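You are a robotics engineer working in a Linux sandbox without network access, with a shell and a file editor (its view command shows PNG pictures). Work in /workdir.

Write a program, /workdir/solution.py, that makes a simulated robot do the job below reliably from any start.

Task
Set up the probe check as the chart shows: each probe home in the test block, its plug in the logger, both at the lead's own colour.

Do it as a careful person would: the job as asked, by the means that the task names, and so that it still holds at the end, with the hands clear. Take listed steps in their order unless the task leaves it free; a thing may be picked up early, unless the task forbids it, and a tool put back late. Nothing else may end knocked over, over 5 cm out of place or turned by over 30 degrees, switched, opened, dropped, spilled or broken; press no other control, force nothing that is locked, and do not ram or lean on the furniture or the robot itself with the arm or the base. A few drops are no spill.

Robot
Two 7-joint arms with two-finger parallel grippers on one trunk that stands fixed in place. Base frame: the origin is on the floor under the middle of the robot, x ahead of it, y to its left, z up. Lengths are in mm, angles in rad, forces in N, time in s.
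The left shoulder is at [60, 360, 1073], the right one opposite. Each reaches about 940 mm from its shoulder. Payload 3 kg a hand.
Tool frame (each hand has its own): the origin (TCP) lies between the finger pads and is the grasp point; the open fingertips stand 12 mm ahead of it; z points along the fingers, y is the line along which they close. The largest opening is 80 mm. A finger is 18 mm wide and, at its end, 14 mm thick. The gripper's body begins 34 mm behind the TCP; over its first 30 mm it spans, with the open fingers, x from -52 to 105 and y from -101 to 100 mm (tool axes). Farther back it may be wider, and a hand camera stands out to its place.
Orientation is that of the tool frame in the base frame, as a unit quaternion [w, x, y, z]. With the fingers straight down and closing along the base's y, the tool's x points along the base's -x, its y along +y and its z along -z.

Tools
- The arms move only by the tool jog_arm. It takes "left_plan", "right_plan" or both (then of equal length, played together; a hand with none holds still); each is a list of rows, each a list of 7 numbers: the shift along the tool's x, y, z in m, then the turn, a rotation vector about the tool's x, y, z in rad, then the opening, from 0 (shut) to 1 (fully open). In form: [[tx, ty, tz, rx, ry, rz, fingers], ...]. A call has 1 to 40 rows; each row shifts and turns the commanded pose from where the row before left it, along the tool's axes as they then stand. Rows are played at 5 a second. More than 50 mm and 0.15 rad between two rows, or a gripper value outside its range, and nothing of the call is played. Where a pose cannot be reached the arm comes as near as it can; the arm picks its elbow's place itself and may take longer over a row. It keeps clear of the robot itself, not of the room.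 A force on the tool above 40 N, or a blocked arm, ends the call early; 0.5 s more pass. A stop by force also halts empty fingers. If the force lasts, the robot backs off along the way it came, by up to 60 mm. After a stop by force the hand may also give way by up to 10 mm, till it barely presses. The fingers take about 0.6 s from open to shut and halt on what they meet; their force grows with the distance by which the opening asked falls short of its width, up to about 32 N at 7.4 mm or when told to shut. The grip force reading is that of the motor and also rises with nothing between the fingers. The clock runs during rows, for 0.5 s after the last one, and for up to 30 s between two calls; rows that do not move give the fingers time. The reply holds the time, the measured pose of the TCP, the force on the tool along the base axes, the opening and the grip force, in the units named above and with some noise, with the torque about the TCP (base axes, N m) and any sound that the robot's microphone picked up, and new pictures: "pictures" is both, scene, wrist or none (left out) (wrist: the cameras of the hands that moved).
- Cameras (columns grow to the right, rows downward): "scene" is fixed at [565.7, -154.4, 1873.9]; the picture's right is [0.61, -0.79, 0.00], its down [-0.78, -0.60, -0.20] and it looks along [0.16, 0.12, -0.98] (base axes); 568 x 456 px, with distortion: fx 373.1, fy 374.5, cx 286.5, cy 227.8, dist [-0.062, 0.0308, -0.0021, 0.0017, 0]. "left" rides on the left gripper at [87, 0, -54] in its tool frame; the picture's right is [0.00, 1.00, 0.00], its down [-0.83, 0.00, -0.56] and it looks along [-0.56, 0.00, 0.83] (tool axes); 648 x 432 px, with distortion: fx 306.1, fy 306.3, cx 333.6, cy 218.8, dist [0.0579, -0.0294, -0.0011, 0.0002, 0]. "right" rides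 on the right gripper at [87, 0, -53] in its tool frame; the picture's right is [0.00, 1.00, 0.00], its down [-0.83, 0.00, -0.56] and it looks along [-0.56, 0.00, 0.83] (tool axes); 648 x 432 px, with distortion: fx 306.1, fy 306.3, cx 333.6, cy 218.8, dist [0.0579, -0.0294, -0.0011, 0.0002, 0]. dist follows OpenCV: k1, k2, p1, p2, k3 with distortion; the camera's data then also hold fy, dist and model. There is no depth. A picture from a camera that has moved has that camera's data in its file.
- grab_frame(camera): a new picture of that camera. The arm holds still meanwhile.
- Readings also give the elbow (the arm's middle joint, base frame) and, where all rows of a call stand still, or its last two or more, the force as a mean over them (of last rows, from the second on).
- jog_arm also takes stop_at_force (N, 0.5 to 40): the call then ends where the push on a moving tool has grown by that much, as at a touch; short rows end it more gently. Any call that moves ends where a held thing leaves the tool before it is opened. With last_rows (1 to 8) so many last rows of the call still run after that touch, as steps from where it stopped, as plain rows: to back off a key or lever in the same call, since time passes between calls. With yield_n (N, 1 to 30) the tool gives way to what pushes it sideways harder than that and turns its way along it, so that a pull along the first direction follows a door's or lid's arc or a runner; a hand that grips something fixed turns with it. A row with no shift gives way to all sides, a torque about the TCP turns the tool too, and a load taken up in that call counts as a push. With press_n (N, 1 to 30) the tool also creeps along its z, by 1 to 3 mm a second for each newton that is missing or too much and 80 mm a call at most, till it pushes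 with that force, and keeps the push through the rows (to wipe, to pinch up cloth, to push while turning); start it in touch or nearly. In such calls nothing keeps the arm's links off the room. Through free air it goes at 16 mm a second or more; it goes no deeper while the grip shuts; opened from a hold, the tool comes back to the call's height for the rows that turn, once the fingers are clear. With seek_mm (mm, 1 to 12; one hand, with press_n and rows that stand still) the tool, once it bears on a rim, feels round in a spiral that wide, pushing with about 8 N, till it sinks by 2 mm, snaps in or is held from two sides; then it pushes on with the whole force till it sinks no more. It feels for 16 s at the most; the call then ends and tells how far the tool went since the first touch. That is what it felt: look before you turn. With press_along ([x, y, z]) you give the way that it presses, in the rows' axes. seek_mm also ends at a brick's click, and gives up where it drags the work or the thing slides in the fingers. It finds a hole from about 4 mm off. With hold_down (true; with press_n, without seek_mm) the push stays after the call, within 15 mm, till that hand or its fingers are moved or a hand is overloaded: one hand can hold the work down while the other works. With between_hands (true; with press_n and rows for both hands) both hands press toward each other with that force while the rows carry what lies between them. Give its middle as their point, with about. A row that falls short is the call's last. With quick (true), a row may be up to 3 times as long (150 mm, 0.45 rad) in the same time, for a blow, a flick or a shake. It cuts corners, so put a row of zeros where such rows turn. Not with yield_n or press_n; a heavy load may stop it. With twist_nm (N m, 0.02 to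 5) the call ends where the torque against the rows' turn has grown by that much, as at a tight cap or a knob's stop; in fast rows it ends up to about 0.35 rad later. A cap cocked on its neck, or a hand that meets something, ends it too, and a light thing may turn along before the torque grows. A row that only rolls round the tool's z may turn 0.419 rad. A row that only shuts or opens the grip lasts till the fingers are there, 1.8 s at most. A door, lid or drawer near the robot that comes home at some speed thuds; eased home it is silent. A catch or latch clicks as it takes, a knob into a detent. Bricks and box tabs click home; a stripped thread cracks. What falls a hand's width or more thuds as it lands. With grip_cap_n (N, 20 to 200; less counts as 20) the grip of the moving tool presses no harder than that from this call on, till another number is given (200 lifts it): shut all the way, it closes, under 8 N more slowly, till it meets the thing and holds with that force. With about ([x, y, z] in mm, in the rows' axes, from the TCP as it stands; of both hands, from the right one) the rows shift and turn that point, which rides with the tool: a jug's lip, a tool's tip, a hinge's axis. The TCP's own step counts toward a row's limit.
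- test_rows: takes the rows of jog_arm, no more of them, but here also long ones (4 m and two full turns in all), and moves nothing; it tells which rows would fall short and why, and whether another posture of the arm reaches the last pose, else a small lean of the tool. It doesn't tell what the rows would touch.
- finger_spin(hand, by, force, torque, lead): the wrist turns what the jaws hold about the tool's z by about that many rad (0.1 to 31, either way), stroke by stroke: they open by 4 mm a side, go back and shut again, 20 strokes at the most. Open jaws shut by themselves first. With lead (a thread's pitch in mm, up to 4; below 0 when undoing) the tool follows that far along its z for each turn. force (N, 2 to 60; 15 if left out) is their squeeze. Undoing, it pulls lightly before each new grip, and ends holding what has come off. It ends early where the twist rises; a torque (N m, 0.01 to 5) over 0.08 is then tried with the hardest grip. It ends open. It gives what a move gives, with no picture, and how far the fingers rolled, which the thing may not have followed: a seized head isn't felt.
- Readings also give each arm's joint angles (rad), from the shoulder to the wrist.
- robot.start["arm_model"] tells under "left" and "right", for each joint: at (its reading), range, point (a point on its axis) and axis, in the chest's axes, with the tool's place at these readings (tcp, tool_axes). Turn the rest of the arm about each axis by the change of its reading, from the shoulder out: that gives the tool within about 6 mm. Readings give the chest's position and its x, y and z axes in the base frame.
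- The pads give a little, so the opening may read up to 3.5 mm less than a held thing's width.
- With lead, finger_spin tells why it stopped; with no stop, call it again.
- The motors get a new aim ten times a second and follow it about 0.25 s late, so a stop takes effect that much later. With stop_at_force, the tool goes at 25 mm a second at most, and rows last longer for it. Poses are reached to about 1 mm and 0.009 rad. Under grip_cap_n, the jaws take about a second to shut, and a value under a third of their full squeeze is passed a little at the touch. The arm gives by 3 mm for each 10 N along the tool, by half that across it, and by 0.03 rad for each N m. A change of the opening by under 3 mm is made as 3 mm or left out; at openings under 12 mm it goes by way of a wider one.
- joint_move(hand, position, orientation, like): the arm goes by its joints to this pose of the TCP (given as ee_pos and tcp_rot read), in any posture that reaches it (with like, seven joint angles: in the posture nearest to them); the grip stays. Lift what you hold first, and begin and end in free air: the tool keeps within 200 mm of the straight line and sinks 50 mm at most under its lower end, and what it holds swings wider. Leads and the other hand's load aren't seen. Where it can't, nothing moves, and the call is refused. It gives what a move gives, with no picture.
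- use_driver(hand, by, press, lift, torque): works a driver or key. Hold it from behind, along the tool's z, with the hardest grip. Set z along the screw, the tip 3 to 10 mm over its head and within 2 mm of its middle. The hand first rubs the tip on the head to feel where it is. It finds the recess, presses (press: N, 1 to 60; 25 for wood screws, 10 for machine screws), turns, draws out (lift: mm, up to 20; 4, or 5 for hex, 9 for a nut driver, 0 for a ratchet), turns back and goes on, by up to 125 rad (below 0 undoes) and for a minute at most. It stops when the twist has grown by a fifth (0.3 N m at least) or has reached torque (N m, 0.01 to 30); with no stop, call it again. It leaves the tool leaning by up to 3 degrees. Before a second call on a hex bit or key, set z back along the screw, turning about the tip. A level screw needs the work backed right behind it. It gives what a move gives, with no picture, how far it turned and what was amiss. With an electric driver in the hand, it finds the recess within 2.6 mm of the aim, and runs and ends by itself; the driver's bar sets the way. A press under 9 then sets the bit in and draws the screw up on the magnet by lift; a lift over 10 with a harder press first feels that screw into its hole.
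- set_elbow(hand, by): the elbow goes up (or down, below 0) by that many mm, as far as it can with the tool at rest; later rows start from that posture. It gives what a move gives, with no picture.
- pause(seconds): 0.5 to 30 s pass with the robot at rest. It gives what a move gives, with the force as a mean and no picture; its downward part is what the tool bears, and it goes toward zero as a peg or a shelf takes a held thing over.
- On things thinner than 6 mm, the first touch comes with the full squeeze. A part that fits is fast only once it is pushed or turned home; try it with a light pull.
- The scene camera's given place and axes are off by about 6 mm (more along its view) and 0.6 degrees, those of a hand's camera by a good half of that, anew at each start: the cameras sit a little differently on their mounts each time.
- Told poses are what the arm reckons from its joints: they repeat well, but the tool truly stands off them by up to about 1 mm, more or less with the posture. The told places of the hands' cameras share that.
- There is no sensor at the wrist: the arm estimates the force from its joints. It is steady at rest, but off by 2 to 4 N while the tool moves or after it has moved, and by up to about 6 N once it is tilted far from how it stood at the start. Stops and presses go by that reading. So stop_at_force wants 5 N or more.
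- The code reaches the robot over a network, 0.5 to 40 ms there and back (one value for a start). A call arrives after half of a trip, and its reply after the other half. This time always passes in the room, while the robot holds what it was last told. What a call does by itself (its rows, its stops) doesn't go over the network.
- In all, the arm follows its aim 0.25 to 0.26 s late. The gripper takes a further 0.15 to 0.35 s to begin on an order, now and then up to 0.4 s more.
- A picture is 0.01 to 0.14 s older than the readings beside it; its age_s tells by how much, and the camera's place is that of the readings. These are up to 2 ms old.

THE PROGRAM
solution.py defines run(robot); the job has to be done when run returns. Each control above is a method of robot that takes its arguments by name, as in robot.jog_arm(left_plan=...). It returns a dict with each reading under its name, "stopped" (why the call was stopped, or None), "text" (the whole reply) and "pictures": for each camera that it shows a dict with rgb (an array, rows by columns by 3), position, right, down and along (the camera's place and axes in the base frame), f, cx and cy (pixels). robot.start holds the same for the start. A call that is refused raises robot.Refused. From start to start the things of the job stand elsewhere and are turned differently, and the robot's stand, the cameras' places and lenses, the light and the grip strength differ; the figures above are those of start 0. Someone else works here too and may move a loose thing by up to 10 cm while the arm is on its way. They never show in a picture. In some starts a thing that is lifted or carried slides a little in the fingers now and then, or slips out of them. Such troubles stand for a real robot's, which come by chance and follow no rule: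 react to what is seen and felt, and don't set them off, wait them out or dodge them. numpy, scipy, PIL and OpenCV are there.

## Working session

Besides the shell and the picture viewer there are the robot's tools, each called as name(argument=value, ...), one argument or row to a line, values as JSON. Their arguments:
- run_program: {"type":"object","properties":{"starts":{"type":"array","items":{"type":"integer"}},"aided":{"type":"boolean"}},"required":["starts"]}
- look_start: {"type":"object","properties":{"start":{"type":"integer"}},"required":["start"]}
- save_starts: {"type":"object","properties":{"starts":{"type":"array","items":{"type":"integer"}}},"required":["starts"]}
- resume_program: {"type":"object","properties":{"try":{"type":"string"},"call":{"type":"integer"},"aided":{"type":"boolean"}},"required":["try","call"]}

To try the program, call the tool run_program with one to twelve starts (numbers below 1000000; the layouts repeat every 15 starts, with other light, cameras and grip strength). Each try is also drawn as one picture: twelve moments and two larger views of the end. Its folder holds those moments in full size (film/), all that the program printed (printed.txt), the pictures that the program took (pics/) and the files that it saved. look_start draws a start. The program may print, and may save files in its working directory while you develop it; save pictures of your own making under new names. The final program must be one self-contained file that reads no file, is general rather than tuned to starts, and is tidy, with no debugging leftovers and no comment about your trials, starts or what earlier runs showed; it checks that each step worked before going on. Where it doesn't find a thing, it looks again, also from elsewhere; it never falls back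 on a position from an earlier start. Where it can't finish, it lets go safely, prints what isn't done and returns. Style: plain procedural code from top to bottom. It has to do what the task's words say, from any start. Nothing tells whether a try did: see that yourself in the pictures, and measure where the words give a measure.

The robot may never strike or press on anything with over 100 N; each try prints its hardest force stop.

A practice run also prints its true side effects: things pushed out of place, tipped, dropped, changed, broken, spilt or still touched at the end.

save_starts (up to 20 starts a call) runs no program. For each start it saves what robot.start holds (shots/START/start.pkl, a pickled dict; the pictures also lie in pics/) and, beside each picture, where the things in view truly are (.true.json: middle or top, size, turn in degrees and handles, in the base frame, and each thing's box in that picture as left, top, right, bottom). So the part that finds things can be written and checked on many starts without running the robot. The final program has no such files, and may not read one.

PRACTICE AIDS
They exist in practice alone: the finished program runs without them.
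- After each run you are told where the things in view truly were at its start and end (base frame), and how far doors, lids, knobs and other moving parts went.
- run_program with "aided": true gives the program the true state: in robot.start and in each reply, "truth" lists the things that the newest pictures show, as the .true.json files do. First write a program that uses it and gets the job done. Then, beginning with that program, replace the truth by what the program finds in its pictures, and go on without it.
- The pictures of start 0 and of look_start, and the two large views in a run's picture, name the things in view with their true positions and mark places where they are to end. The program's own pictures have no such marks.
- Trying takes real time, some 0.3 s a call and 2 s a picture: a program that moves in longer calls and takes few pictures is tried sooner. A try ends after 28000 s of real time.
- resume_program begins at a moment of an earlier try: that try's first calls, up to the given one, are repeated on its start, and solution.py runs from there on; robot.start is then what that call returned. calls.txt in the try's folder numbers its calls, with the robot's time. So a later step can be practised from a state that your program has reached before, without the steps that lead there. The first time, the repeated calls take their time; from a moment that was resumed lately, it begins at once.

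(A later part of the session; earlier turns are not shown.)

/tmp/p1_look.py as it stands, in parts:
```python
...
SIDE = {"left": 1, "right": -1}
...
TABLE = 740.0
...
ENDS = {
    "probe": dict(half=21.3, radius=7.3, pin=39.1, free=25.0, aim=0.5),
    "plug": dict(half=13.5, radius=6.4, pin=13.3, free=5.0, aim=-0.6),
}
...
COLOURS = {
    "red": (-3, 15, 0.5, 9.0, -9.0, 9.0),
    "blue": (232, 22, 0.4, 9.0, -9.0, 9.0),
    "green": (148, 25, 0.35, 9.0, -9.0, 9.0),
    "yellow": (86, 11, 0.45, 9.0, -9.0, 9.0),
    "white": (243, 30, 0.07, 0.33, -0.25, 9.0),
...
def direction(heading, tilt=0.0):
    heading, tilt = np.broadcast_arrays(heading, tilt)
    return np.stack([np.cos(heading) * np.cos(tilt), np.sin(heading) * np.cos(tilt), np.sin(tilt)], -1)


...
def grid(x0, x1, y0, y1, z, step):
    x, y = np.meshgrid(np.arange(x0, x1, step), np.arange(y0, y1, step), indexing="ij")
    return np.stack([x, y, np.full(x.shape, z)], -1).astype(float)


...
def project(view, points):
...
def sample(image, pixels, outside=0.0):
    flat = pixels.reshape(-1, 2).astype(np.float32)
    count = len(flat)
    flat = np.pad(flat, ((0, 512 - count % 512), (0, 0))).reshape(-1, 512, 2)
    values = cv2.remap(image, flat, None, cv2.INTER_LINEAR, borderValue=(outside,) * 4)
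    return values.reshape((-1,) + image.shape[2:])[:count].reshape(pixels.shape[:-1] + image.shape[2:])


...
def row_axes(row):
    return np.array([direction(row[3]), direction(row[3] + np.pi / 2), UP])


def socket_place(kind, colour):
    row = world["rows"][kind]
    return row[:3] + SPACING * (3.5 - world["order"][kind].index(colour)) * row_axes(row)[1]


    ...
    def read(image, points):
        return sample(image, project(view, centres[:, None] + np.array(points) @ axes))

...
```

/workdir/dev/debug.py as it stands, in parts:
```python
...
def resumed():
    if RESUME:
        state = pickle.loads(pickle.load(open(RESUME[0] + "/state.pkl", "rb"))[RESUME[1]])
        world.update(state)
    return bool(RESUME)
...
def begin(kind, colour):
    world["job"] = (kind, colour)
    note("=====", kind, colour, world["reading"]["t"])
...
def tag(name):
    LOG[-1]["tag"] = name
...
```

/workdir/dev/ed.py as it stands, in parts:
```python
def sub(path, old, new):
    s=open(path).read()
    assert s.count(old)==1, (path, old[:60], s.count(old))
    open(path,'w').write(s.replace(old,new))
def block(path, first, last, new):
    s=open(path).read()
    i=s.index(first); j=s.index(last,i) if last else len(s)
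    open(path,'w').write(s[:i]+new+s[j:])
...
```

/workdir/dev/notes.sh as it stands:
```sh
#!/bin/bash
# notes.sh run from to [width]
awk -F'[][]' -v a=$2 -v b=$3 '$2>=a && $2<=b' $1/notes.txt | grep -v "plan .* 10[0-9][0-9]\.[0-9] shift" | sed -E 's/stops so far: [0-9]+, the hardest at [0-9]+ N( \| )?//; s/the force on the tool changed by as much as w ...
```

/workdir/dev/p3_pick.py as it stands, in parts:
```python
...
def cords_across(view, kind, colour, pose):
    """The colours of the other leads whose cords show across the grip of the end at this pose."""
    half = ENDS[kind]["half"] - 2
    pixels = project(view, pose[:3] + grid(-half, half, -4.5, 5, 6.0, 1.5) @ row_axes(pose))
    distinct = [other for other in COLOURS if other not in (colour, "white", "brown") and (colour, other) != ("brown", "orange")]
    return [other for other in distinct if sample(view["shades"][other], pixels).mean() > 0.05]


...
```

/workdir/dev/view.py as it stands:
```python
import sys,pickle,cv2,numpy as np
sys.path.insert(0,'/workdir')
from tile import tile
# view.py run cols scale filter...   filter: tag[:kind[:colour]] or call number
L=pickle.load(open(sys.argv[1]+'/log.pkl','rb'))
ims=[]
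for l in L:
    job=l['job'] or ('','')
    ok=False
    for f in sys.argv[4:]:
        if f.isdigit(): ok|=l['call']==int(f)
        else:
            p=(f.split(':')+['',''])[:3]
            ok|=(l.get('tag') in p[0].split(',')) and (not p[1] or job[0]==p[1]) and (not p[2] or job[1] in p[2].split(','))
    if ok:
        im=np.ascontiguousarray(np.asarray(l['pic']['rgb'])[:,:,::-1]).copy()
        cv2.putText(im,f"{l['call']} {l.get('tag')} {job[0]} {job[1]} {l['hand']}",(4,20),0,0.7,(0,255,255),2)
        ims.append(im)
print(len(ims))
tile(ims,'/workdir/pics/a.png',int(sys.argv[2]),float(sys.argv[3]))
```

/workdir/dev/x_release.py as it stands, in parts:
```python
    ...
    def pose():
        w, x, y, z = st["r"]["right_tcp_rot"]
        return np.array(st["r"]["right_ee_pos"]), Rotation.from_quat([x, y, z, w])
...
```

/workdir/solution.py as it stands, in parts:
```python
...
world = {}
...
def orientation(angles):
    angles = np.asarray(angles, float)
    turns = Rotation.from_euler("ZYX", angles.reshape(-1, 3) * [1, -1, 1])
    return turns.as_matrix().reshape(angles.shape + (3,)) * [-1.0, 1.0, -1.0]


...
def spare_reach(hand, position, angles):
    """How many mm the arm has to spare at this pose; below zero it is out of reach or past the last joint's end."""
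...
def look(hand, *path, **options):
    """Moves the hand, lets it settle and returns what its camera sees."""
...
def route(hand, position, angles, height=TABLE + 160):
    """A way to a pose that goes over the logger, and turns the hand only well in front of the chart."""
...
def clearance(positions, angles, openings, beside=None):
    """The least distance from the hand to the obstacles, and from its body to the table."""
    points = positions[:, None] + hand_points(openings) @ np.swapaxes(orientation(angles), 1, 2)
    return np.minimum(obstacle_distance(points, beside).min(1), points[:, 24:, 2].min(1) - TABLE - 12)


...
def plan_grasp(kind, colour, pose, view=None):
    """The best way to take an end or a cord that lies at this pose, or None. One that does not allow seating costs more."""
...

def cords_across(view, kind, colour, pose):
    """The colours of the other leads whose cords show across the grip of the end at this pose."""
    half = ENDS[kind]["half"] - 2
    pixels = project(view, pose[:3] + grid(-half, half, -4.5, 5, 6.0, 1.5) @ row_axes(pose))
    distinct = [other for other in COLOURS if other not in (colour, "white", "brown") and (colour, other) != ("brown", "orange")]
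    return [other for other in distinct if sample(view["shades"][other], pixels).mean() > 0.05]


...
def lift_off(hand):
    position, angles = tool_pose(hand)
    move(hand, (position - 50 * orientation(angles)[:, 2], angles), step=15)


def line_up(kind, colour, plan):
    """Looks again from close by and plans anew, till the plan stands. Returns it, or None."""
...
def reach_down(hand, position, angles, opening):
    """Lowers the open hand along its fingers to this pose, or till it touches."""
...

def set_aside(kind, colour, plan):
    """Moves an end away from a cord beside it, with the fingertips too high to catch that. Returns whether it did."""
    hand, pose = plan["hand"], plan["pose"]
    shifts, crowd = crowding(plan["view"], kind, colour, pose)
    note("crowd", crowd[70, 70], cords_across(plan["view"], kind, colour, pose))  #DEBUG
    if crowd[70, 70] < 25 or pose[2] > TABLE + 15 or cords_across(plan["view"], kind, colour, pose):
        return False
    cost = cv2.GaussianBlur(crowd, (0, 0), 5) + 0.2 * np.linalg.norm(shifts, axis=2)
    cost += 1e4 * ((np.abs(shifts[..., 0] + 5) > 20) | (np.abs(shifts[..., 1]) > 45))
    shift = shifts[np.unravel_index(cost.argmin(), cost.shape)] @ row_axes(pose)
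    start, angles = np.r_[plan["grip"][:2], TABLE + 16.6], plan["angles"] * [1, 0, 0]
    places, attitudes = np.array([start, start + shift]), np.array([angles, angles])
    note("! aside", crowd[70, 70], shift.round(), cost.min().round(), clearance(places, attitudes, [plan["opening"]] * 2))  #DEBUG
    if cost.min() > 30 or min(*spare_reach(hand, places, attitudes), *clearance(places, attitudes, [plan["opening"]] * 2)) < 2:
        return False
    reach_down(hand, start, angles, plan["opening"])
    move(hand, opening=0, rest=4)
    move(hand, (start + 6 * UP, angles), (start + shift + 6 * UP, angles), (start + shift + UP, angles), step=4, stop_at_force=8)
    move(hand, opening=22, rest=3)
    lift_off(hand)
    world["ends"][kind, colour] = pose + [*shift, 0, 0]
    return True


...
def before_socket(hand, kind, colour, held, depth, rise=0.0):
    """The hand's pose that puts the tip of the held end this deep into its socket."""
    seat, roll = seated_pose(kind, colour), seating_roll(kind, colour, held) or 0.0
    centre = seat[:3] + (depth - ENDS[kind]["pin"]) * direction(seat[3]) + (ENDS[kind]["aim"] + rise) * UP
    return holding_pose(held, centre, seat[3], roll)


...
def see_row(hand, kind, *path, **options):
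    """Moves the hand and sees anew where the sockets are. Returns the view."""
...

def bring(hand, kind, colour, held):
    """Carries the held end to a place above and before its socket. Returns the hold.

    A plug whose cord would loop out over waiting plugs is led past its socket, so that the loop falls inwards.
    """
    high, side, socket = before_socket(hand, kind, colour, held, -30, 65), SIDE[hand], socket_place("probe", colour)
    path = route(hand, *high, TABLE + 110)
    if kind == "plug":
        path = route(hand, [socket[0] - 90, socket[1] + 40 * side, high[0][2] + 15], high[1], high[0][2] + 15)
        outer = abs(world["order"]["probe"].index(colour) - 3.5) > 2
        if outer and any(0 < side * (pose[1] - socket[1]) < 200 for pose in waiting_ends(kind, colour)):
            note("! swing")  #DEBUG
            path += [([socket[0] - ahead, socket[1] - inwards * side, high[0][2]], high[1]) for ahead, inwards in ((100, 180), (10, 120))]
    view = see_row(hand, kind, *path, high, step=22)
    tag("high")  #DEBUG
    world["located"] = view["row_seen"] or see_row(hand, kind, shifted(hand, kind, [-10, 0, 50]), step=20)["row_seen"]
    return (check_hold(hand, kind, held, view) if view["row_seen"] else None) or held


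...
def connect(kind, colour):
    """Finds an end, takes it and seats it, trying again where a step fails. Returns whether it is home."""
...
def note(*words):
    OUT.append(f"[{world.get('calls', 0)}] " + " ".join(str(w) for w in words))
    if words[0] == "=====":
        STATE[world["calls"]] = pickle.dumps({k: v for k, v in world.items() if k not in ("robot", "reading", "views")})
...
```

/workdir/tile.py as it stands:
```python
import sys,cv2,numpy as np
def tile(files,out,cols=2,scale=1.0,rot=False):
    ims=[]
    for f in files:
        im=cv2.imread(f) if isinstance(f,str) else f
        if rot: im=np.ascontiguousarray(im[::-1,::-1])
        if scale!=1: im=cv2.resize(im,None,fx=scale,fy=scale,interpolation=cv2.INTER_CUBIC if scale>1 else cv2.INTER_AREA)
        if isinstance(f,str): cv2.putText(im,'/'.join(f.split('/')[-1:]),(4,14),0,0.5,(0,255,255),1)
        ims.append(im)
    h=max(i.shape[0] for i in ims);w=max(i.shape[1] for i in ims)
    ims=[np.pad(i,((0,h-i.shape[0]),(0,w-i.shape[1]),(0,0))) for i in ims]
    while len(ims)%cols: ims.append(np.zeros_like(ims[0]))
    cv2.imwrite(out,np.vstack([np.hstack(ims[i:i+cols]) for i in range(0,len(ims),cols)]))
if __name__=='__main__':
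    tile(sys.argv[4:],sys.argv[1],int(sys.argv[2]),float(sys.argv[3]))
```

View /workdir/pics/a.png

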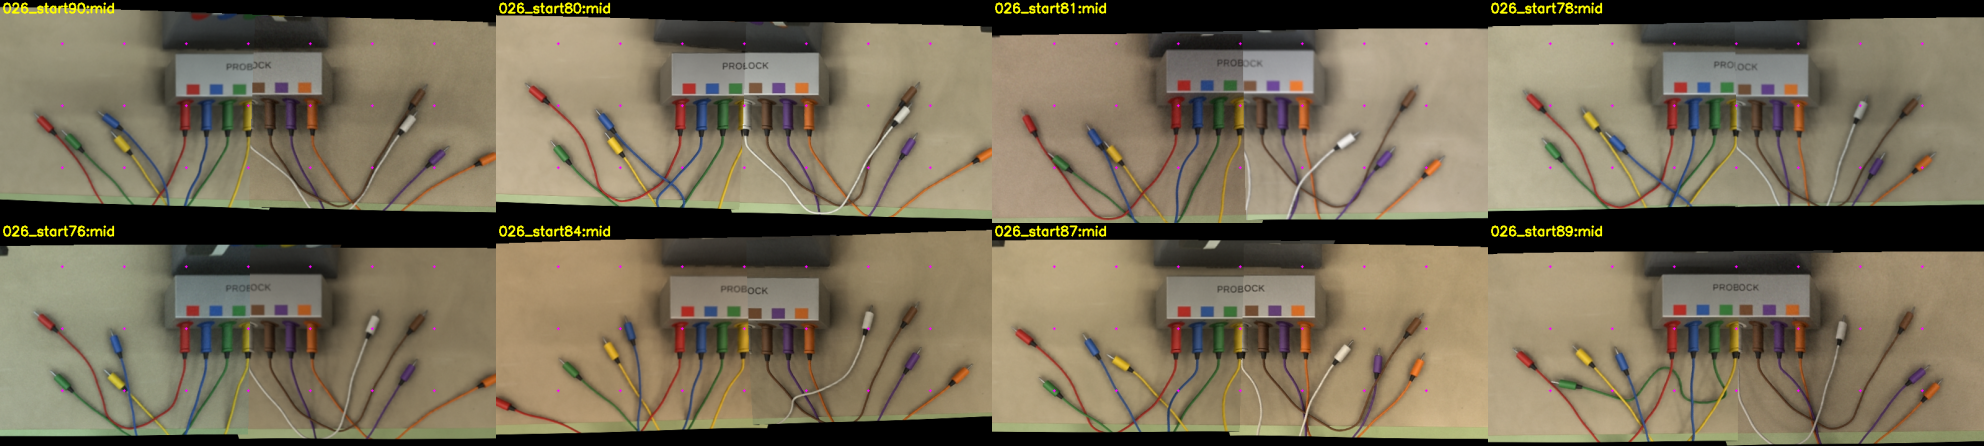

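```bash
cd /workdir && python dev/t_plan.py 4 0.62 026_start77:end 026_start80:end 026_start81:end 026_start78:end 026_start76:end 026_start84:end 026_start87:end 026_start89:end 026_start79:end 026_start83:end 026_start86:end; python dev/sum.py runs/026_start7[6789] runs/026_start8* | grep -E "##|plug (red|blue|orange|purple)" | sed -E 's/^[0-9]+@[0-9]+ plug //; s/: h.*(swing).*/:S/; s/: h.*//' | tr '\n' ' '
```

```text
## runs/026_start76 blue:S red:S purple orange ## runs/026_start77 blue:S red:S purple orange ## runs/026_start78 blue:S red:S purple orange ## runs/026_start79 blue:S red:S purple orange ## runs/026_start80 blue:S red:S purple orange ## runs/026_start81 blue:S red:S purple orange ## runs/026_start83 blue:S red:S purple orange ## runs/026_start84 blue:S red:S purple orange ## runs/026_start86 blue:S red:S purple orange ## runs/026_start87 blue:S red:S purple orange ## runs/026_start89 blue:S red:S purple orange 
```

View /workdir/pics/a.png

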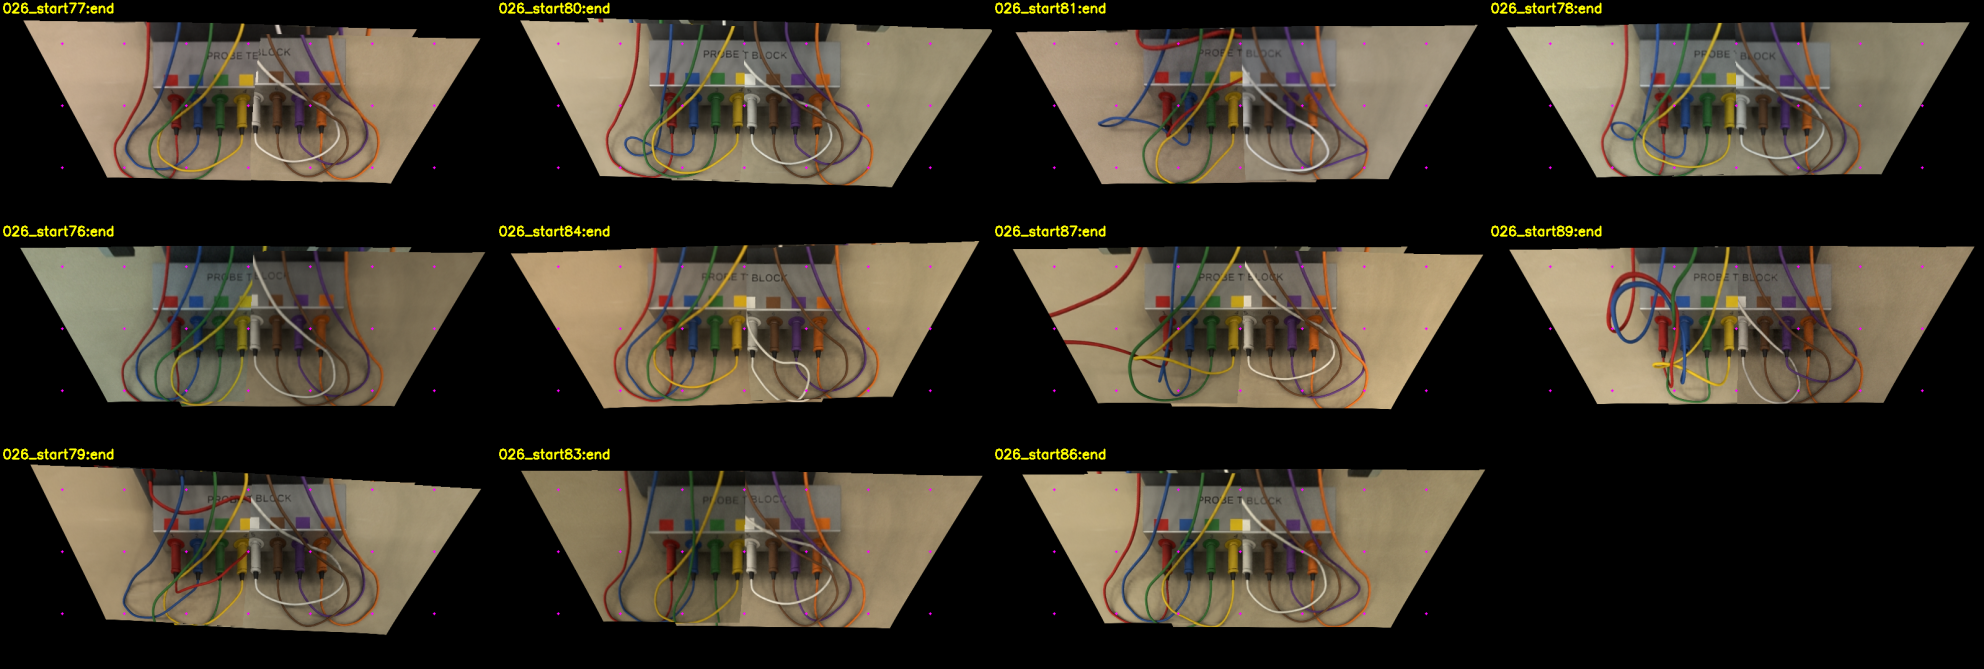

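```bash
cd /workdir && cat dev/t_spots.py; for r in runs/026*; do echo -n "${r#runs/026_} "; grep -m1 "calibrated right" $r/notes.txt | sed -E 's/.*\[//; s/\].*//' | awk '{printf "row %.0f,%.0f  ", $7, $8}'; python dev/sum.py $r | grep probe | sed -E 's/^[0-9]+@[0-9]+ probe (...)[a-z]*:.*spot\[([^]]*)\].*/\1 \2/' | tr '\n' ' '; echo; done
```

```text
import pickle,glob,sys,numpy as np,re,cv2
src=''.join(open(f'dev/{n}.py').read() for n in('p1_look','p2_move','p3_pick','p4_seat'))
exec('\n'.join(l for l in src.split('\n') if not l.endswith('#DEBUG')))
res={}
for run in sys.argv[1:]:
    try: S=pickle.load(open(run+'/state.pkl','rb'))
    except Exception as e: continue
    W=[pickle.loads(S[k]) for k in sorted(S)]
    first=[w for w in W if w['job'][0]=='plug']
    if not first: continue
    first=first[0]
    notes=open(run+'/notes.txt').read()
    row=first['rows']['probe']
    for m in re.finditer(r'===== probe (\w+)(.*?)(?======)',notes,re.S):
        c=m.group(1); s=re.findall(r'spot \[ *([-\d.]+) +([-\d.]+)',m.group(2))
        if not s or ('plug',c) not in first['ends']: continue
        s=np.array([*map(float,s[-1]),0]); e=first['ends']['plug',c]
        a=row_axes(row)@(s-row[:3]); b=row_axes(row)@(e[:3]-row[:3])
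        side=1 if c in('red','blue','green','yellow') else -1
        res.setdefault(c,[]).append((run[5:],a[0],side*a[1],b[0]-a[0],side*(b[1]-a[1]),side*(e[3]-row[3])/DEG))
for c,v in res.items():
    print(c)
    print('   ',' '.join(f"({x[1]:.0f},{x[2]:.0f})+({x[3]:.0f},{x[4]:.0f}){x[5]:.0f}" for x in v))
    d=np.array([x[3:] for x in v]); print('    median',np.median(d,0).round(),'std',d.std(0).round())
start76 row 670,0  ora 592,-358 gre 582,308 yel 590,218 pur 602,-262 bro 678,-268 red 662,340 blu 652,216 whi 668,-200 
start77 row 671,-6  gre 596,288 yel 598,202 ora 600,-366 pur 606,-258 bro 674,-276 red 606,350 blu 654,214 whi 666,-202 
start78 row 668,92  gre 590,386 ora 572,-190 pur 586,-128 yel 652,324 red 672,424 bro 650,-190 whi 678,-128 blu 620,246 
start79 row 663,-16  ora 592,-316 gre 586,278 yel 592,192 pur 618,-248 red 656,320 bro 680,-280 blu 664,204 whi 666,-202 
start80 row 665,-6  gre 580,290 ora 594,-364 yel 594,200 pur 598,-264 red 650,334 bro 682,-270 whi 666,-202 blu 658,210 
start81 row 686,-63  ora 584,-388 gre 590,234 pur 582,-278 yel 648,170 red 658,284 bro 664,-344 whi 628,-238 blu 678,190 
start83 row 682,-19  gre 670,192 yel 586,220 ora 612,-376 pur 610,-254 red 616,338 bro 670,-296 blu 642,226 whi 660,-208 
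start84 row 653,16  gre 584,310 ora 586,-338 pur 584,-244 yel 630,236 red 588,376 bro 670,-244 whi 664,-186 blu 666,202 
start86 row 668,-7  gre 588,212 yel 668,192 ora 604,-364 pur 606,-258 bro 678,-274 red 602,350 whi 668,-200 blu 602,262 
start87 row 672,-47  ora 588,-348 pur 590,-270 gre 562,236 yel 598,120 red 630,308 bro 676,-322 whi 638,-230 blu 664,204 
start89 row 678,41  ora 584,-290 pur 592,-204 gre 614,334 yel 636,232 red 616,398 bro 678,-230 whi 688,-162 blu 644,224 
start90 row 662,-13  ora 594,-370 gre 590,280 yel 592,186 pur 594,-268 bro 664,-284 red 594,344 blu 660,208 whi 654,-214 
```

```bash
cd /workdir && sed -n 40,80p dev/debug.py; cat build.sh; mkdir -p dev/old8 && cp dev/p*.py dev/debug.py dev/old8/
cat > dev/exp1.py <<'E'

RESUME = ("/workdir/runs/026_start90", 524)
def set_up():
    resumed()
    begin("plug", "yellow")
    kind, colour = "plug", "yellow"
    plan = line_up(kind, colour, plan_grasp(kind, colour, world["ends"][kind, colour]))
    hand = plan["hand"]
    reach_down(hand, plan["position"], plan["angles"], plan["opening"])
    look(hand); tag("x")
    for o in (19, 15, 11):
        look(hand, opening=o); tag("x")
    look(hand, opening=0); tag("x")
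    look(hand, opening=23); tag("x")
    lift_off(hand)
    look(hand, opening=60); tag("x")
    raise SystemExit("done")
E
./build.sh && cat dev/exp1.py >> solution.py
```

```text
    world["calls"] += 1
    LOG.append(dict(call=world["calls"], hand=hand, pic=reading["pictures"]["scene"], truth=reading.get("truth"), job=world.get("job"), tag="film"))
    note("film", [(t["name"], t["centre"]) for t in reading.get("truth", []) if t["name"].startswith(world["job"][1] + " p")])
def tag(name):
    LOG[-1]["tag"] = name
def finish():
    pickle.dump(LOG, open("log.pkl", "wb"))
    pickle.dump(JOINTS, open("joints.pkl", "wb"))
    pickle.dump(STATE, open("state.pkl", "wb"))
    open("notes.txt", "w").write("\n".join(OUT))
_run = run
def run(robot):
    try:
        _run(robot)
    finally:
        finish()
#!/bin/bash
# build.sh [final]
cd /workdir
if [ "$1" = final ]; then cat dev/p[0-9]_*.py | grep -v '#DEBUG$' > solution.py; else cat dev/p[0-9]_*.py dev/debug.py > solution.py; fi
python -m py_compile solution.py
```

resume_program(
  try="026_start90",
  call=524,
)

```text
start 90: the program crashed; ended at 1352 s after 13 calls; force stops 0; side effects: none; picture: runs/027_start90/film.png
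truly, at the start (base frame, mm): red lead middle [753.0, 319.0, 743.0]; red probe middle [718.0, 191.0, 747.0], turned -7.0 degrees; red plug middle [759.0, 206.0, 746.0], turned -7.0 degrees; blue lead middle [903.0, -279.0, 743.0]; blue probe middle [884.0, -147.0, 747.0], turned -180.0 degrees; blue plug middle [922.0, -167.0, 746.0], turned 0.0 degrees; green lead middle [545.0, 278.0, 743.0]; green probe middle [570.0, 146.0, 747.0], turned -160.0 degrees; green plug middle [603.0, 180.0, 746.0], turned 20.0 degrees; yellow lead middle [681.0, -386.0, 743.0]; yellow probe middle [644.0, -258.0, 747.0], turned -170.0 degrees; yellow plug middle [685.0, -273.0, 746.0], turned -176.0 degrees; white lead middle [848.0, 341.0, 743.0]; white probe middle [881.0, 211.0, 747.0], turned -157.0 degrees; white plug middle [911.0, 247.0, 746.0], turned 23.0 degrees; brown lead middle [738.0, -379.0, 743.0]
truly, at the end (base frame, mm): red lead middle [604.0, 136.0, 766.0]; red probe middle [654.0, 98.0, 762.0], turned 93.0 degrees; red plug middle [737.0, 106.0, 820.0], turned 102.0 degrees; blue lead middle [611.0, 112.0, 773.0]; blue probe middle [654.0, 66.0, 762.0], turned 92.0 degrees; blue plug middle [738.0, 74.0, 820.0], turned 92.0 degrees; green lead middle [527.0, 126.0, 742.0]; green probe middle [655.0, 34.0, 762.0], turned -89.0 degrees; green plug middle [598.0, 269.0, 747.0], turned 136.0 degrees; yellow lead middle [520.0, 71.0, 747.0]; yellow probe middle [656.0, 2.0, 762.0], turned 92.0 degrees; yellow plug middle [600.0, 192.0, 747.0], turned 129.0 degrees; white lead middle [627.0, -87.0, 779.0]; white probe middle [657.0, -30.0, 762.0], turned 92.0 degrees; white plug middle [742.0, -22.0, 820.0], turned 91.0 degrees; brown lead middle [612.0,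 -105.0, 773.0]
done
```

```bash
cd /workdir; dev/notes.sh runs/027_start90 526 540 200 | grep -v plan; python dev/view.py runs/027_start90 4 0.75 x hover
```

```text
[526] l 1323.3 [578.9 174.8 837.1] [42.2 12.4 0.2] err [0.3 0.7 -0.7] F [1.6, 2.8, 1.8] o 30.0 
[526] hover [598.36 189.37 746.4 0.68 0.]
[527] l 1331.1 [584.8 178.9 813.4] [38.9 11.8 -0.3] err [-0.6 0.1 0.1] F [2.1, 1.6, 2.2] o 23.0 
[528] l 1332.4 [591.6 183.3 775.7] [38.8 11.8 0.1] err [0.1 -0.5 -0.4] F [2.8, 1.4, 2.7] o 23.0 
[529] l 1334.2 [595.8 186.8 755.9] [39.3 12.2 -0.2] err [0.7 0.1 1.3] F [4.1, -0.4, 3.7] o 23.6 
[530] l 1335.3 [595.7 186.8 755.9] [39.3 12.2 -0.2] err F [3.9, -0.3, 3.5] o 23.6 
[531] l 1337.1 [595.9 186.7 755.9] [39.3 12.3 -0.4] err F [4.7, -0.7, 3.6] o 19.7 
[532] l 1338.9 [596.3 186.4 756.3] [39.3 12.5 -0.3] err F [5.0, -0.9, 3.6] o 16.2 
[533] l 1340.4 [596.4 185.9 756.7] [39.1 12.2 -0.1] err F [4.8, -1.3, 3.4] o 14.3 
[534] l 1346.5 [596.6 186.3 756.4] [39.2 12.3 -0.4] err F [3.7, -0.8, 2.3] o 13.0 
[535] l 1349.0 [596.9 186.1 757.2] [39.3 12.3 -0.5] err F [1.0, 0.2, -0.1] o 22.9 
[536] l 1350.5 [586.9 180.5 803.8] [39.2 12.3 -0.] err [-1.5 0.8 -2.3] F [3.0, 1.3, 1.3] o 22.8 
[537] l 1352.0 [587. 180.5 803.9] [39.2 12.3 -0.] err F [3.0, 1.1, 1.5] o 59.8 
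8
```

View /workdir/pics/a.png

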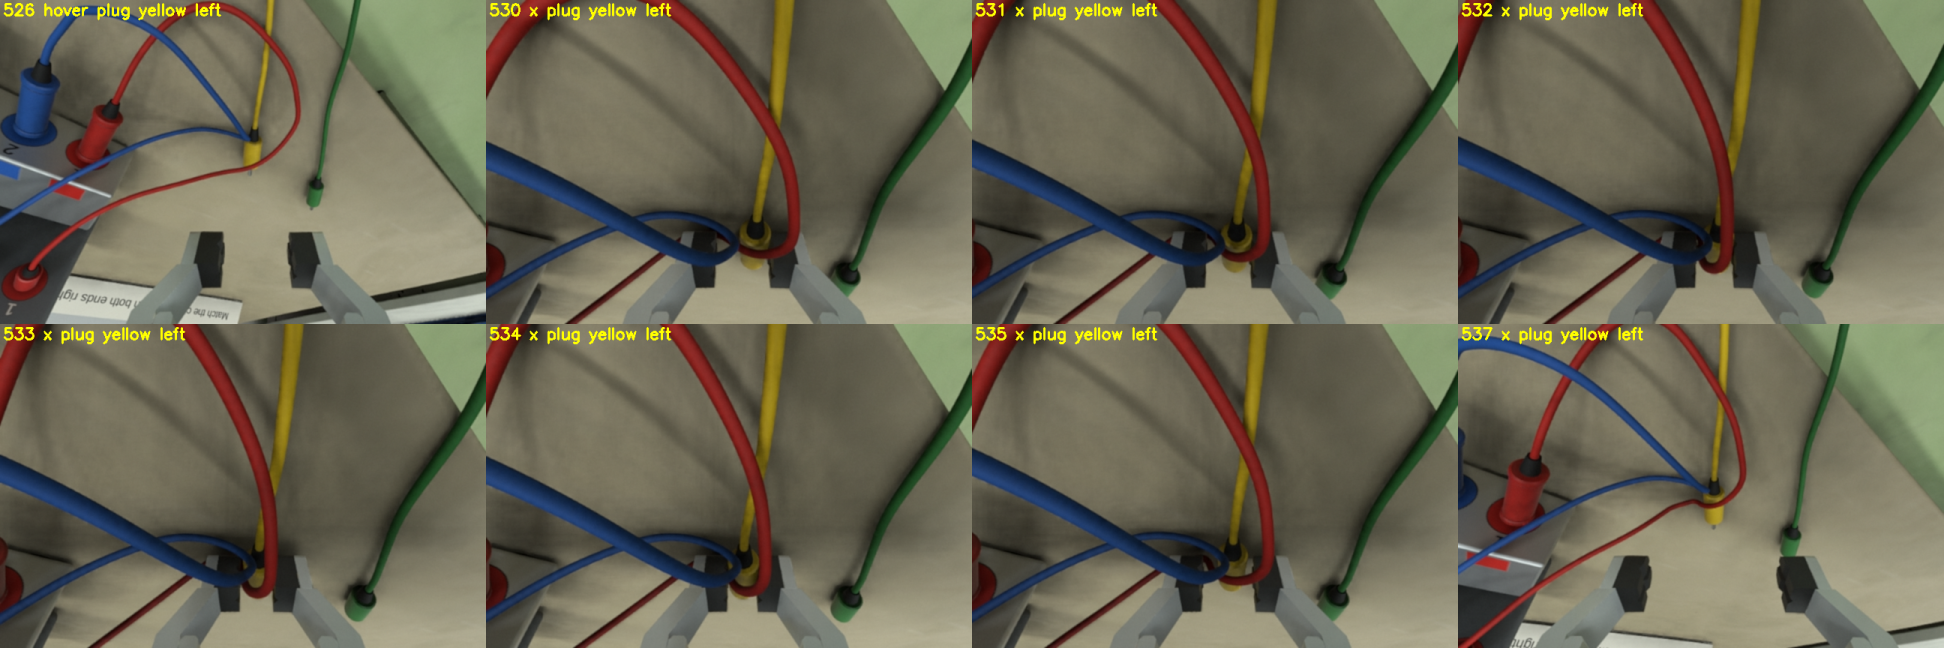

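```bash
cd /workdir && cat > dev/e20.py <<'E'
exec(open('dev/ed.py').read())
block(p3,'def cords_across(','    return [other for other in distinct',
'''def cords_across(view, kind, colour, pose):
    """The colours of the other leads whose cords lie across the grip of the end at this pose, or loop over a plug."""
    half, heights = ENDS[kind]["half"] - 2, (6.0,) if kind == "probe" else (6.0, 20.0, 34.0)
    pixels = project(view, pose[:3] + np.array([grid(-half, half, -4.5, 5, z, 1.5) for z in heights]) @ row_axes(pose))
    distinct = [other for other in COLOURS if other not in (colour, "white", "brown") and (colour, other) != ("brown", "orange")]
    return [other for other in distinct if sample(view["shades"][other], pixels).mean((1, 2)).max() > 0.05]
''')
sub(p3,'''def set_aside(''','''def run_up(kind, colour, plan):
    """How far ahead of a plug under a loop the fingers come down, to slide back from there and brush the loop away."""
    if kind != "plug" or not cords_across(plan["view"], kind, colour, plan["pose"]):
        return np.zeros(3)
    hand, view, angles, opening = plan["hand"], plan["view"], plan["angles"], plan["opening"]
    ways = np.arange(0, 61, 10)[:, None] * direction(plan["pose"][3])
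    tips = grid(-12, 13, -opening / 2 - 14, opening / 2 + 15, 12.0, 2.0).reshape(-1, 3) @ orientation(angles).T
    descent = tips - np.array([2, 14, 26])[:, None, None] * orientation(angles)[:, 2]
    others = np.max([view["shades"][other] for other in COLOURS if other not in (colour, "white", "brown")], 0)
    cost = 100 * sample(others, project(view, plan["position"] + ways[:, None] + descent.reshape(-1, 3))).mean(1)
    room = np.minimum(spare_reach(hand, plan["position"] + ways, angles), clearance(plan["position"] + ways, angles[None], [opening]))
    note("! run up", cost.round(1), room.round())  #DEBUG
    return ways[np.argmin(cost + np.linalg.norm(ways, axis=1) / 40 + 100 * (room < 3))]


def set_aside(''')
sub(p3,'''    hand, pose = plan["hand"], plan["pose"]
    reach_down(hand, plan["position"], plan["angles"], plan["opening"])
''','''    hand, pose, ahead = plan["hand"], plan["pose"], run_up(kind, colour, plan)
    reach_down(hand, plan["position"] + ahead, plan["angles"], plan["opening"])
    if ahead.any():
        move(hand, (plan["position"], plan["angles"]), step=5, rest=1, stop_at_force=9)
''')
block(p4,'def bring(','    view = see_row(hand, kind, *path, high',
'''def bring(hand, kind, colour, held):
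    """Carries the held end to a place above and before its socket. Returns the hold."""
    high, socket = before_socket(hand, kind, colour, held, -30, 65), socket_place("probe", colour)
    path = route(hand, *high, TABLE + 110)
    if kind == "plug":
        path = route(hand, [socket[0] - 90, socket[1] + 40 * SIDE[hand], high[0][2] + 15], high[1], high[0][2] + 15)
    view = see_row(hand, kind, *path, high, step=22)
''')
E
cat dev/ed.py; python dev/e20.py; grep -n "def grid" -A6 dev/p1_look.py; grep -n "def sample" -A10 dev/p1_look.py
cat > dev/exp1.py <<'E'

RESUME = ("/workdir/runs/026_start90", 524)
_move = move
def set_up():
    global move
    resumed()
    begin("plug", "yellow")
    def shown(hand, *path, **o):
        if o.get("opening") == 0 and not path and world["calls"] < 535:
            look(hand); tag("x")
        return _move(hand, *path, **o)
    move = shown
    print(connect("plug", "yellow"))
    raise SystemExit("done")
E
./build.sh && cat dev/exp1.py >> solution.py
```

```text
def sub(path, old, new):
    s=open(path).read()
    assert s.count(old)==1, (path, old[:60], s.count(old))
    open(path,'w').write(s.replace(old,new))
def block(path, first, last, new):
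    s=open(path).read()
    i=s.index(first); j=s.index(last,i) if last else len(s)
    open(path,'w').write(s[:i]+new+s[j:])
p1,p2,p3,p4=('dev/p1_look.py','dev/p2_move.py','dev/p3_pick.py','dev/p4_seat.py')
69:def grid(x0, x1, y0, y1, z, step):
70-    x, y = np.meshgrid(np.arange(x0, x1, step), np.arange(y0, y1, step), indexing="ij")
71-    return np.stack([x, y, np.full(x.shape, z)], -1).astype(float)
72-
73-
74-def solve(residuals, prior, spread, start, tolerance, rounds=6):
75-    """Robust Gauss-Newton fit of pixel residuals, held to a prior."""
123:def sample(image, pixels, outside=0.0):
124-    flat = pixels.reshape(-1, 2).astype(np.float32)
125-    count = len(flat)
126-    flat = np.pad(flat, ((0, 512 - count % 512), (0, 0))).reshape(-1, 512, 2)
127-    values = cv2.remap(image, flat, None, cv2.INTER_LINEAR, borderValue=(outside,) * 4)
128-    return values.reshape((-1,) + image.shape[2:])[:count].reshape(pixels.shape[:-1] + image.shape[2:])
129-
130-
131-def chroma(rgb):
132-    logs = np.log(rgb + 4.0)
133-    return np.stack([logs[..., 0] - logs[..., 1], logs[..., 1] - logs[..., 2]], -1)
```

```bash
cd /workdir && python - <<'E'
exec(open('dev/ed.py').read())
sub(p3,'''    return [other for other in distinct if sample(view["shades"][other], pixels).mean() > 0.05]
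''','')
sub(p4,'''    view = see_row(hand, kind, *path, high, step=22)
    view = see_row(hand, kind, *path, high, step=22)
''','''    view = see_row(hand, kind, *path, high, step=22)
''')
E
grep -n "def cords_across" -A8 dev/p3_pick.py; grep -n "def bring" -A12 dev/p4_seat.py; ./build.sh && cat dev/exp1.py >> solution.py
```

```text
241:def cords_across(view, kind, colour, pose):
242-    """The colours of the other leads whose cords lie across the grip of the end at this pose, or loop over a plug."""
243-    half, heights = ENDS[kind]["half"] - 2, (6.0,) if kind == "probe" else (6.0, 20.0, 34.0)
244-    pixels = project(view, pose[:3] + np.array([grid(-half, half, -4.5, 5, z, 1.5) for z in heights]) @ row_axes(pose))
245-    distinct = [other for other in COLOURS if other not in (colour, "white", "brown") and (colour, other) != ("brown", "orange")]
246-    return [other for other in distinct if sample(view["shades"][other], pixels).mean((1, 2)).max() > 0.05]
247-
248-
249-def crowding(view, kind, colour, pose):
242:def bring(hand, kind, colour, held):
243-    """Carries the held end to a place above and before its socket. Returns the hold."""
244-    high, socket = before_socket(hand, kind, colour, held, -30, 65), socket_place("probe", colour)
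245-    path = route(hand, *high, TABLE + 110)
246-    if kind == "plug":
247-        path = route(hand, [socket[0] - 90, socket[1] + 40 * SIDE[hand], high[0][2] + 15], high[1], high[0][2] + 15)
248-    view = see_row(hand, kind, *path, high, step=22)
249-    tag("high")  #DEBUG
250-    world["located"] = view["row_seen"] or see_row(hand, kind, shifted(hand, kind, [-10, 0, 50]), step=20)["row_seen"]
251-    return (check_hold(hand, kind, held, view) if view["row_seen"] else None) or held
252-
253-
254-def can_seat(hand, kind, colour, held):
```

resume_program(
  try="026_start90",
  call=524,
)

```text
start 90: the program crashed; ended at 1432 s after 39 calls; force stops 0; side effects: none; picture: runs/028_start90/film.png
truly, at the start (base frame, mm): red lead middle [753.0, 319.0, 743.0]; red probe middle [718.0, 191.0, 747.0], turned -7.0 degrees; red plug middle [759.0, 206.0, 746.0], turned -7.0 degrees; blue lead middle [903.0, -279.0, 743.0]; blue probe middle [884.0, -147.0, 747.0], turned -180.0 degrees; blue plug middle [922.0, -167.0, 746.0], turned 0.0 degrees; green lead middle [545.0, 278.0, 743.0]; green probe middle [570.0, 146.0, 747.0], turned -160.0 degrees; green plug middle [603.0, 180.0, 746.0], turned 20.0 degrees; yellow lead middle [681.0, -386.0, 743.0]; yellow probe middle [644.0, -258.0, 747.0], turned -170.0 degrees; yellow plug middle [685.0, -273.0, 746.0], turned -176.0 degrees; white lead middle [848.0, 341.0, 743.0]; white probe middle [881.0, 211.0, 747.0], turned -157.0 degrees; white plug middle [911.0, 247.0, 746.0], turned 23.0 degrees; brown lead middle [738.0, -379.0, 743.0]
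truly, at the end (base frame, mm): red lead middle [602.0, 137.0, 767.0]; red probe middle [654.0, 98.0, 762.0], turned 93.0 degrees; red plug middle [737.0, 106.0, 820.0], turned 95.0 degrees; blue lead middle [611.0, 112.0, 772.0]; blue probe middle [654.0, 66.0, 762.0], turned 92.0 degrees; blue plug middle [738.0, 74.0, 820.0], turned 92.0 degrees; green lead middle [527.0, 126.0, 743.0]; green probe middle [656.0, 35.0, 762.0], turned -89.0 degrees; green plug middle [598.0, 268.0, 747.0], turned 136.0 degrees; yellow lead middle [606.0, 51.0, 784.0]; yellow probe middle [656.0, 3.0, 762.0], turned 92.0 degrees; yellow plug middle [741.0, 10.0, 820.0], turned 91.0 degrees; white lead middle [627.0, -87.0, 779.0]; white probe middle [658.0, -29.0, 762.0], turned 92.0 degrees; white plug middle [742.0, -22.0, 820.0], turned 91.0 degrees; brown lead middle [612.0, -105.0, 773.0]
True
done
```

```bash
cd /workdir; dev/notes.sh runs/028_start90 526 548 200 | grep -v plan; python dev/view.py runs/028_start90 4 0.75 x hover lifted above high
```

```text
[526] l 1325.0 [578.8 174.9 837.2] [42.2 12.2 -0.2] err [0.2 0.8 -0.6] F [2.5, 1.3, 1.8] o 30.0 
[526] hover [598.08 189.3 746.4 0.68 0.]
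[526] crowd 191.0 ['red', 'orange']
[526] ! run up [11.7 10.9 8.2 4.1 0.9 0. 0.] [9. 7. 6. 3. 2. 5. 4.]
[527] l 1335.0 [618.5 205.2 811.9] [38.8 18. 0.1] err [0.1 -0.5 -0.4] F [-0.1, 2.3, -0.6] o 23.0 
[528] l 1336.4 [627.3 213.4 776.7] [38.8 18. 0.2] err [-0.2 0.3 0.6] F [1.0, 2.8, 3.4] o 23.0 
[529] l 1338.1 [633. 217.3 755.1] [39. 17.9 -0.4] err [0.2 -0. -0.1] F [1.1, 0.4, 1.5] o 23.0 
[530] l 1339.8 [619.8 206.6 756.1] [39. 17.8 -0.4] err [25.9 20.7 0.9] F [-0.3, 0.7, 2.8] o 23.0 stopped in row 6 (left hand): TOUCH
[531] l 1341.0 [619.8 206.5 756.] [39. 17.8 -0.6] err F [-0.4, 1.7, 3.6] o 23.0 
[532] l 1343.1 [620. 206.6 756.] [39. 17.9 -0.7] err F [-0.2, 1.7, 3.3] o 2.3 
[532] ! refused False 2.3
[533] l 1344.7 [620. 206.6 756.] [38.9 17.9 -0.6] err F [-0.1, 1.6, 3.4] o 22.3 
[534] l 1346.0 [608.1 197.3 802.3] [38.8 18. -0.1] err [0.3 -0.1 -1.3] F [0.9, 2.2, 0.9] o 22.3 
[535] l 1353.7 [608.2 189.1 940.7] [0.2 -10. -0.1] err [0.1 -0.2 0.7] F [2.1, 1.7, -0.3] o 22.3 
[536] l 1355.4 [608.1 189. 940.7] [0.2 -10. -0.1] err F [2.1, 1.7, -0.3] o 80.0 
[537] l 1364.5 [576.9 177.8 837.1] [24.5 12. -0.] err [0.1 0.4 -0.7] F [2.0, 1.7, 1.1] o 30.4 
[537] hover [598.3 188.78 746.4 0.64 0.]
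[537] crowd 159.0 ['red', 'orange']
[537] ! run up [10.5 9.4 6.7 3. 0.3 0. 0.] [10. 9. 4. 1. 3. 5. 3.]
[538] l 1373.1 [618.9 204.3 812.7] [36.8 18.2 0.3] err [-0.3 -0.1 0.4] F [1.0, 1.1, 1.0] o 22.4 
[539] l 1374.5 [629. 211.3 775.8] [36.6 18.1 0.1] err [0.4 -0.2 -0.3] F [0.3, 2.6, 1.0] o 22.4 
[540] l 1376.2 [634.5 216.3 756.2] [36.6 18.1 0.1] err [0.5 0.7 1.] F [2.1, 0.5, 4.2] o 22.4 
[541] l 1379.2 [593.8 185.8 754.6] [37. 17.7 -0.4] err [-0.2 0.2 -0.6] F [2.5, 1.6, -0.5] o 22.4 
[542] l 1380.9 [593.8 185.8 754.7] [37.1 17.8 -0.3] err F [2.2, 1.7, 0.0] o 11.9 
[543] l 1383.0 [589.2 182. 813.8] [37. 17.7 -0.4] err [0.3 -0.2 0.1] F [2.5, 1.7, -0.2] o 11.9 
[543] hold [-2.32 -0.4 9.66] yaw 0.48 pitch 16.58 share 0.85
[544] l 1390.5 [691.1 8.6 891.1] [1.9 16.6 -0.] err [0.6 -0.3 -1.3] F [1.7, 2.6, 1.1] o 11.9 
[544] row (([-0.53, -0.58, 0.85, -0.]), 275)
[544] hold [-2.12 -0.26 10.71] yaw 0.52 pitch 19.82 share 0.83
[544] steady [784.63 -128.66 883.96] 142 0 28 70.8156757256454
[545] r 1397.0 [784.7 -134.4 893.3] [2. -0.1 42.6] err [-0.1 0.3 -0.7] F [1.6, -0.9, -0.9] o 0.0 
[546] r 1398.9 [785. -128.5 882.9] [2. 0. 42.6] err [0.4 0.2 4.9] F [3.0, -0.6, -0.8] o 0.0 stopped in row 5 (right hand): TOUCH
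[547] r 1400.8 [784.7 -128.7 882.7] [1.9 0.8 42.9] err F [3.9, 0.6, 25.8] o 0.0 
[548] l 1403.6 [704. 8.8 829.] [1.5 19.8 -0.2] err [-0.4 0. -0.] F [2.2, 0.9, 2.0] H[3.8, 0.6, 25.9] o 11.9 
[548] row (([-0.27, 0.08, 0.15, 0.]), 147)
[548] hold [-2.31 -0.56 9.93] yaw 0.14 pitch 16.82 share 1.0
[548] offset [-15.22 -0.53 2.04] 3.0
5
```

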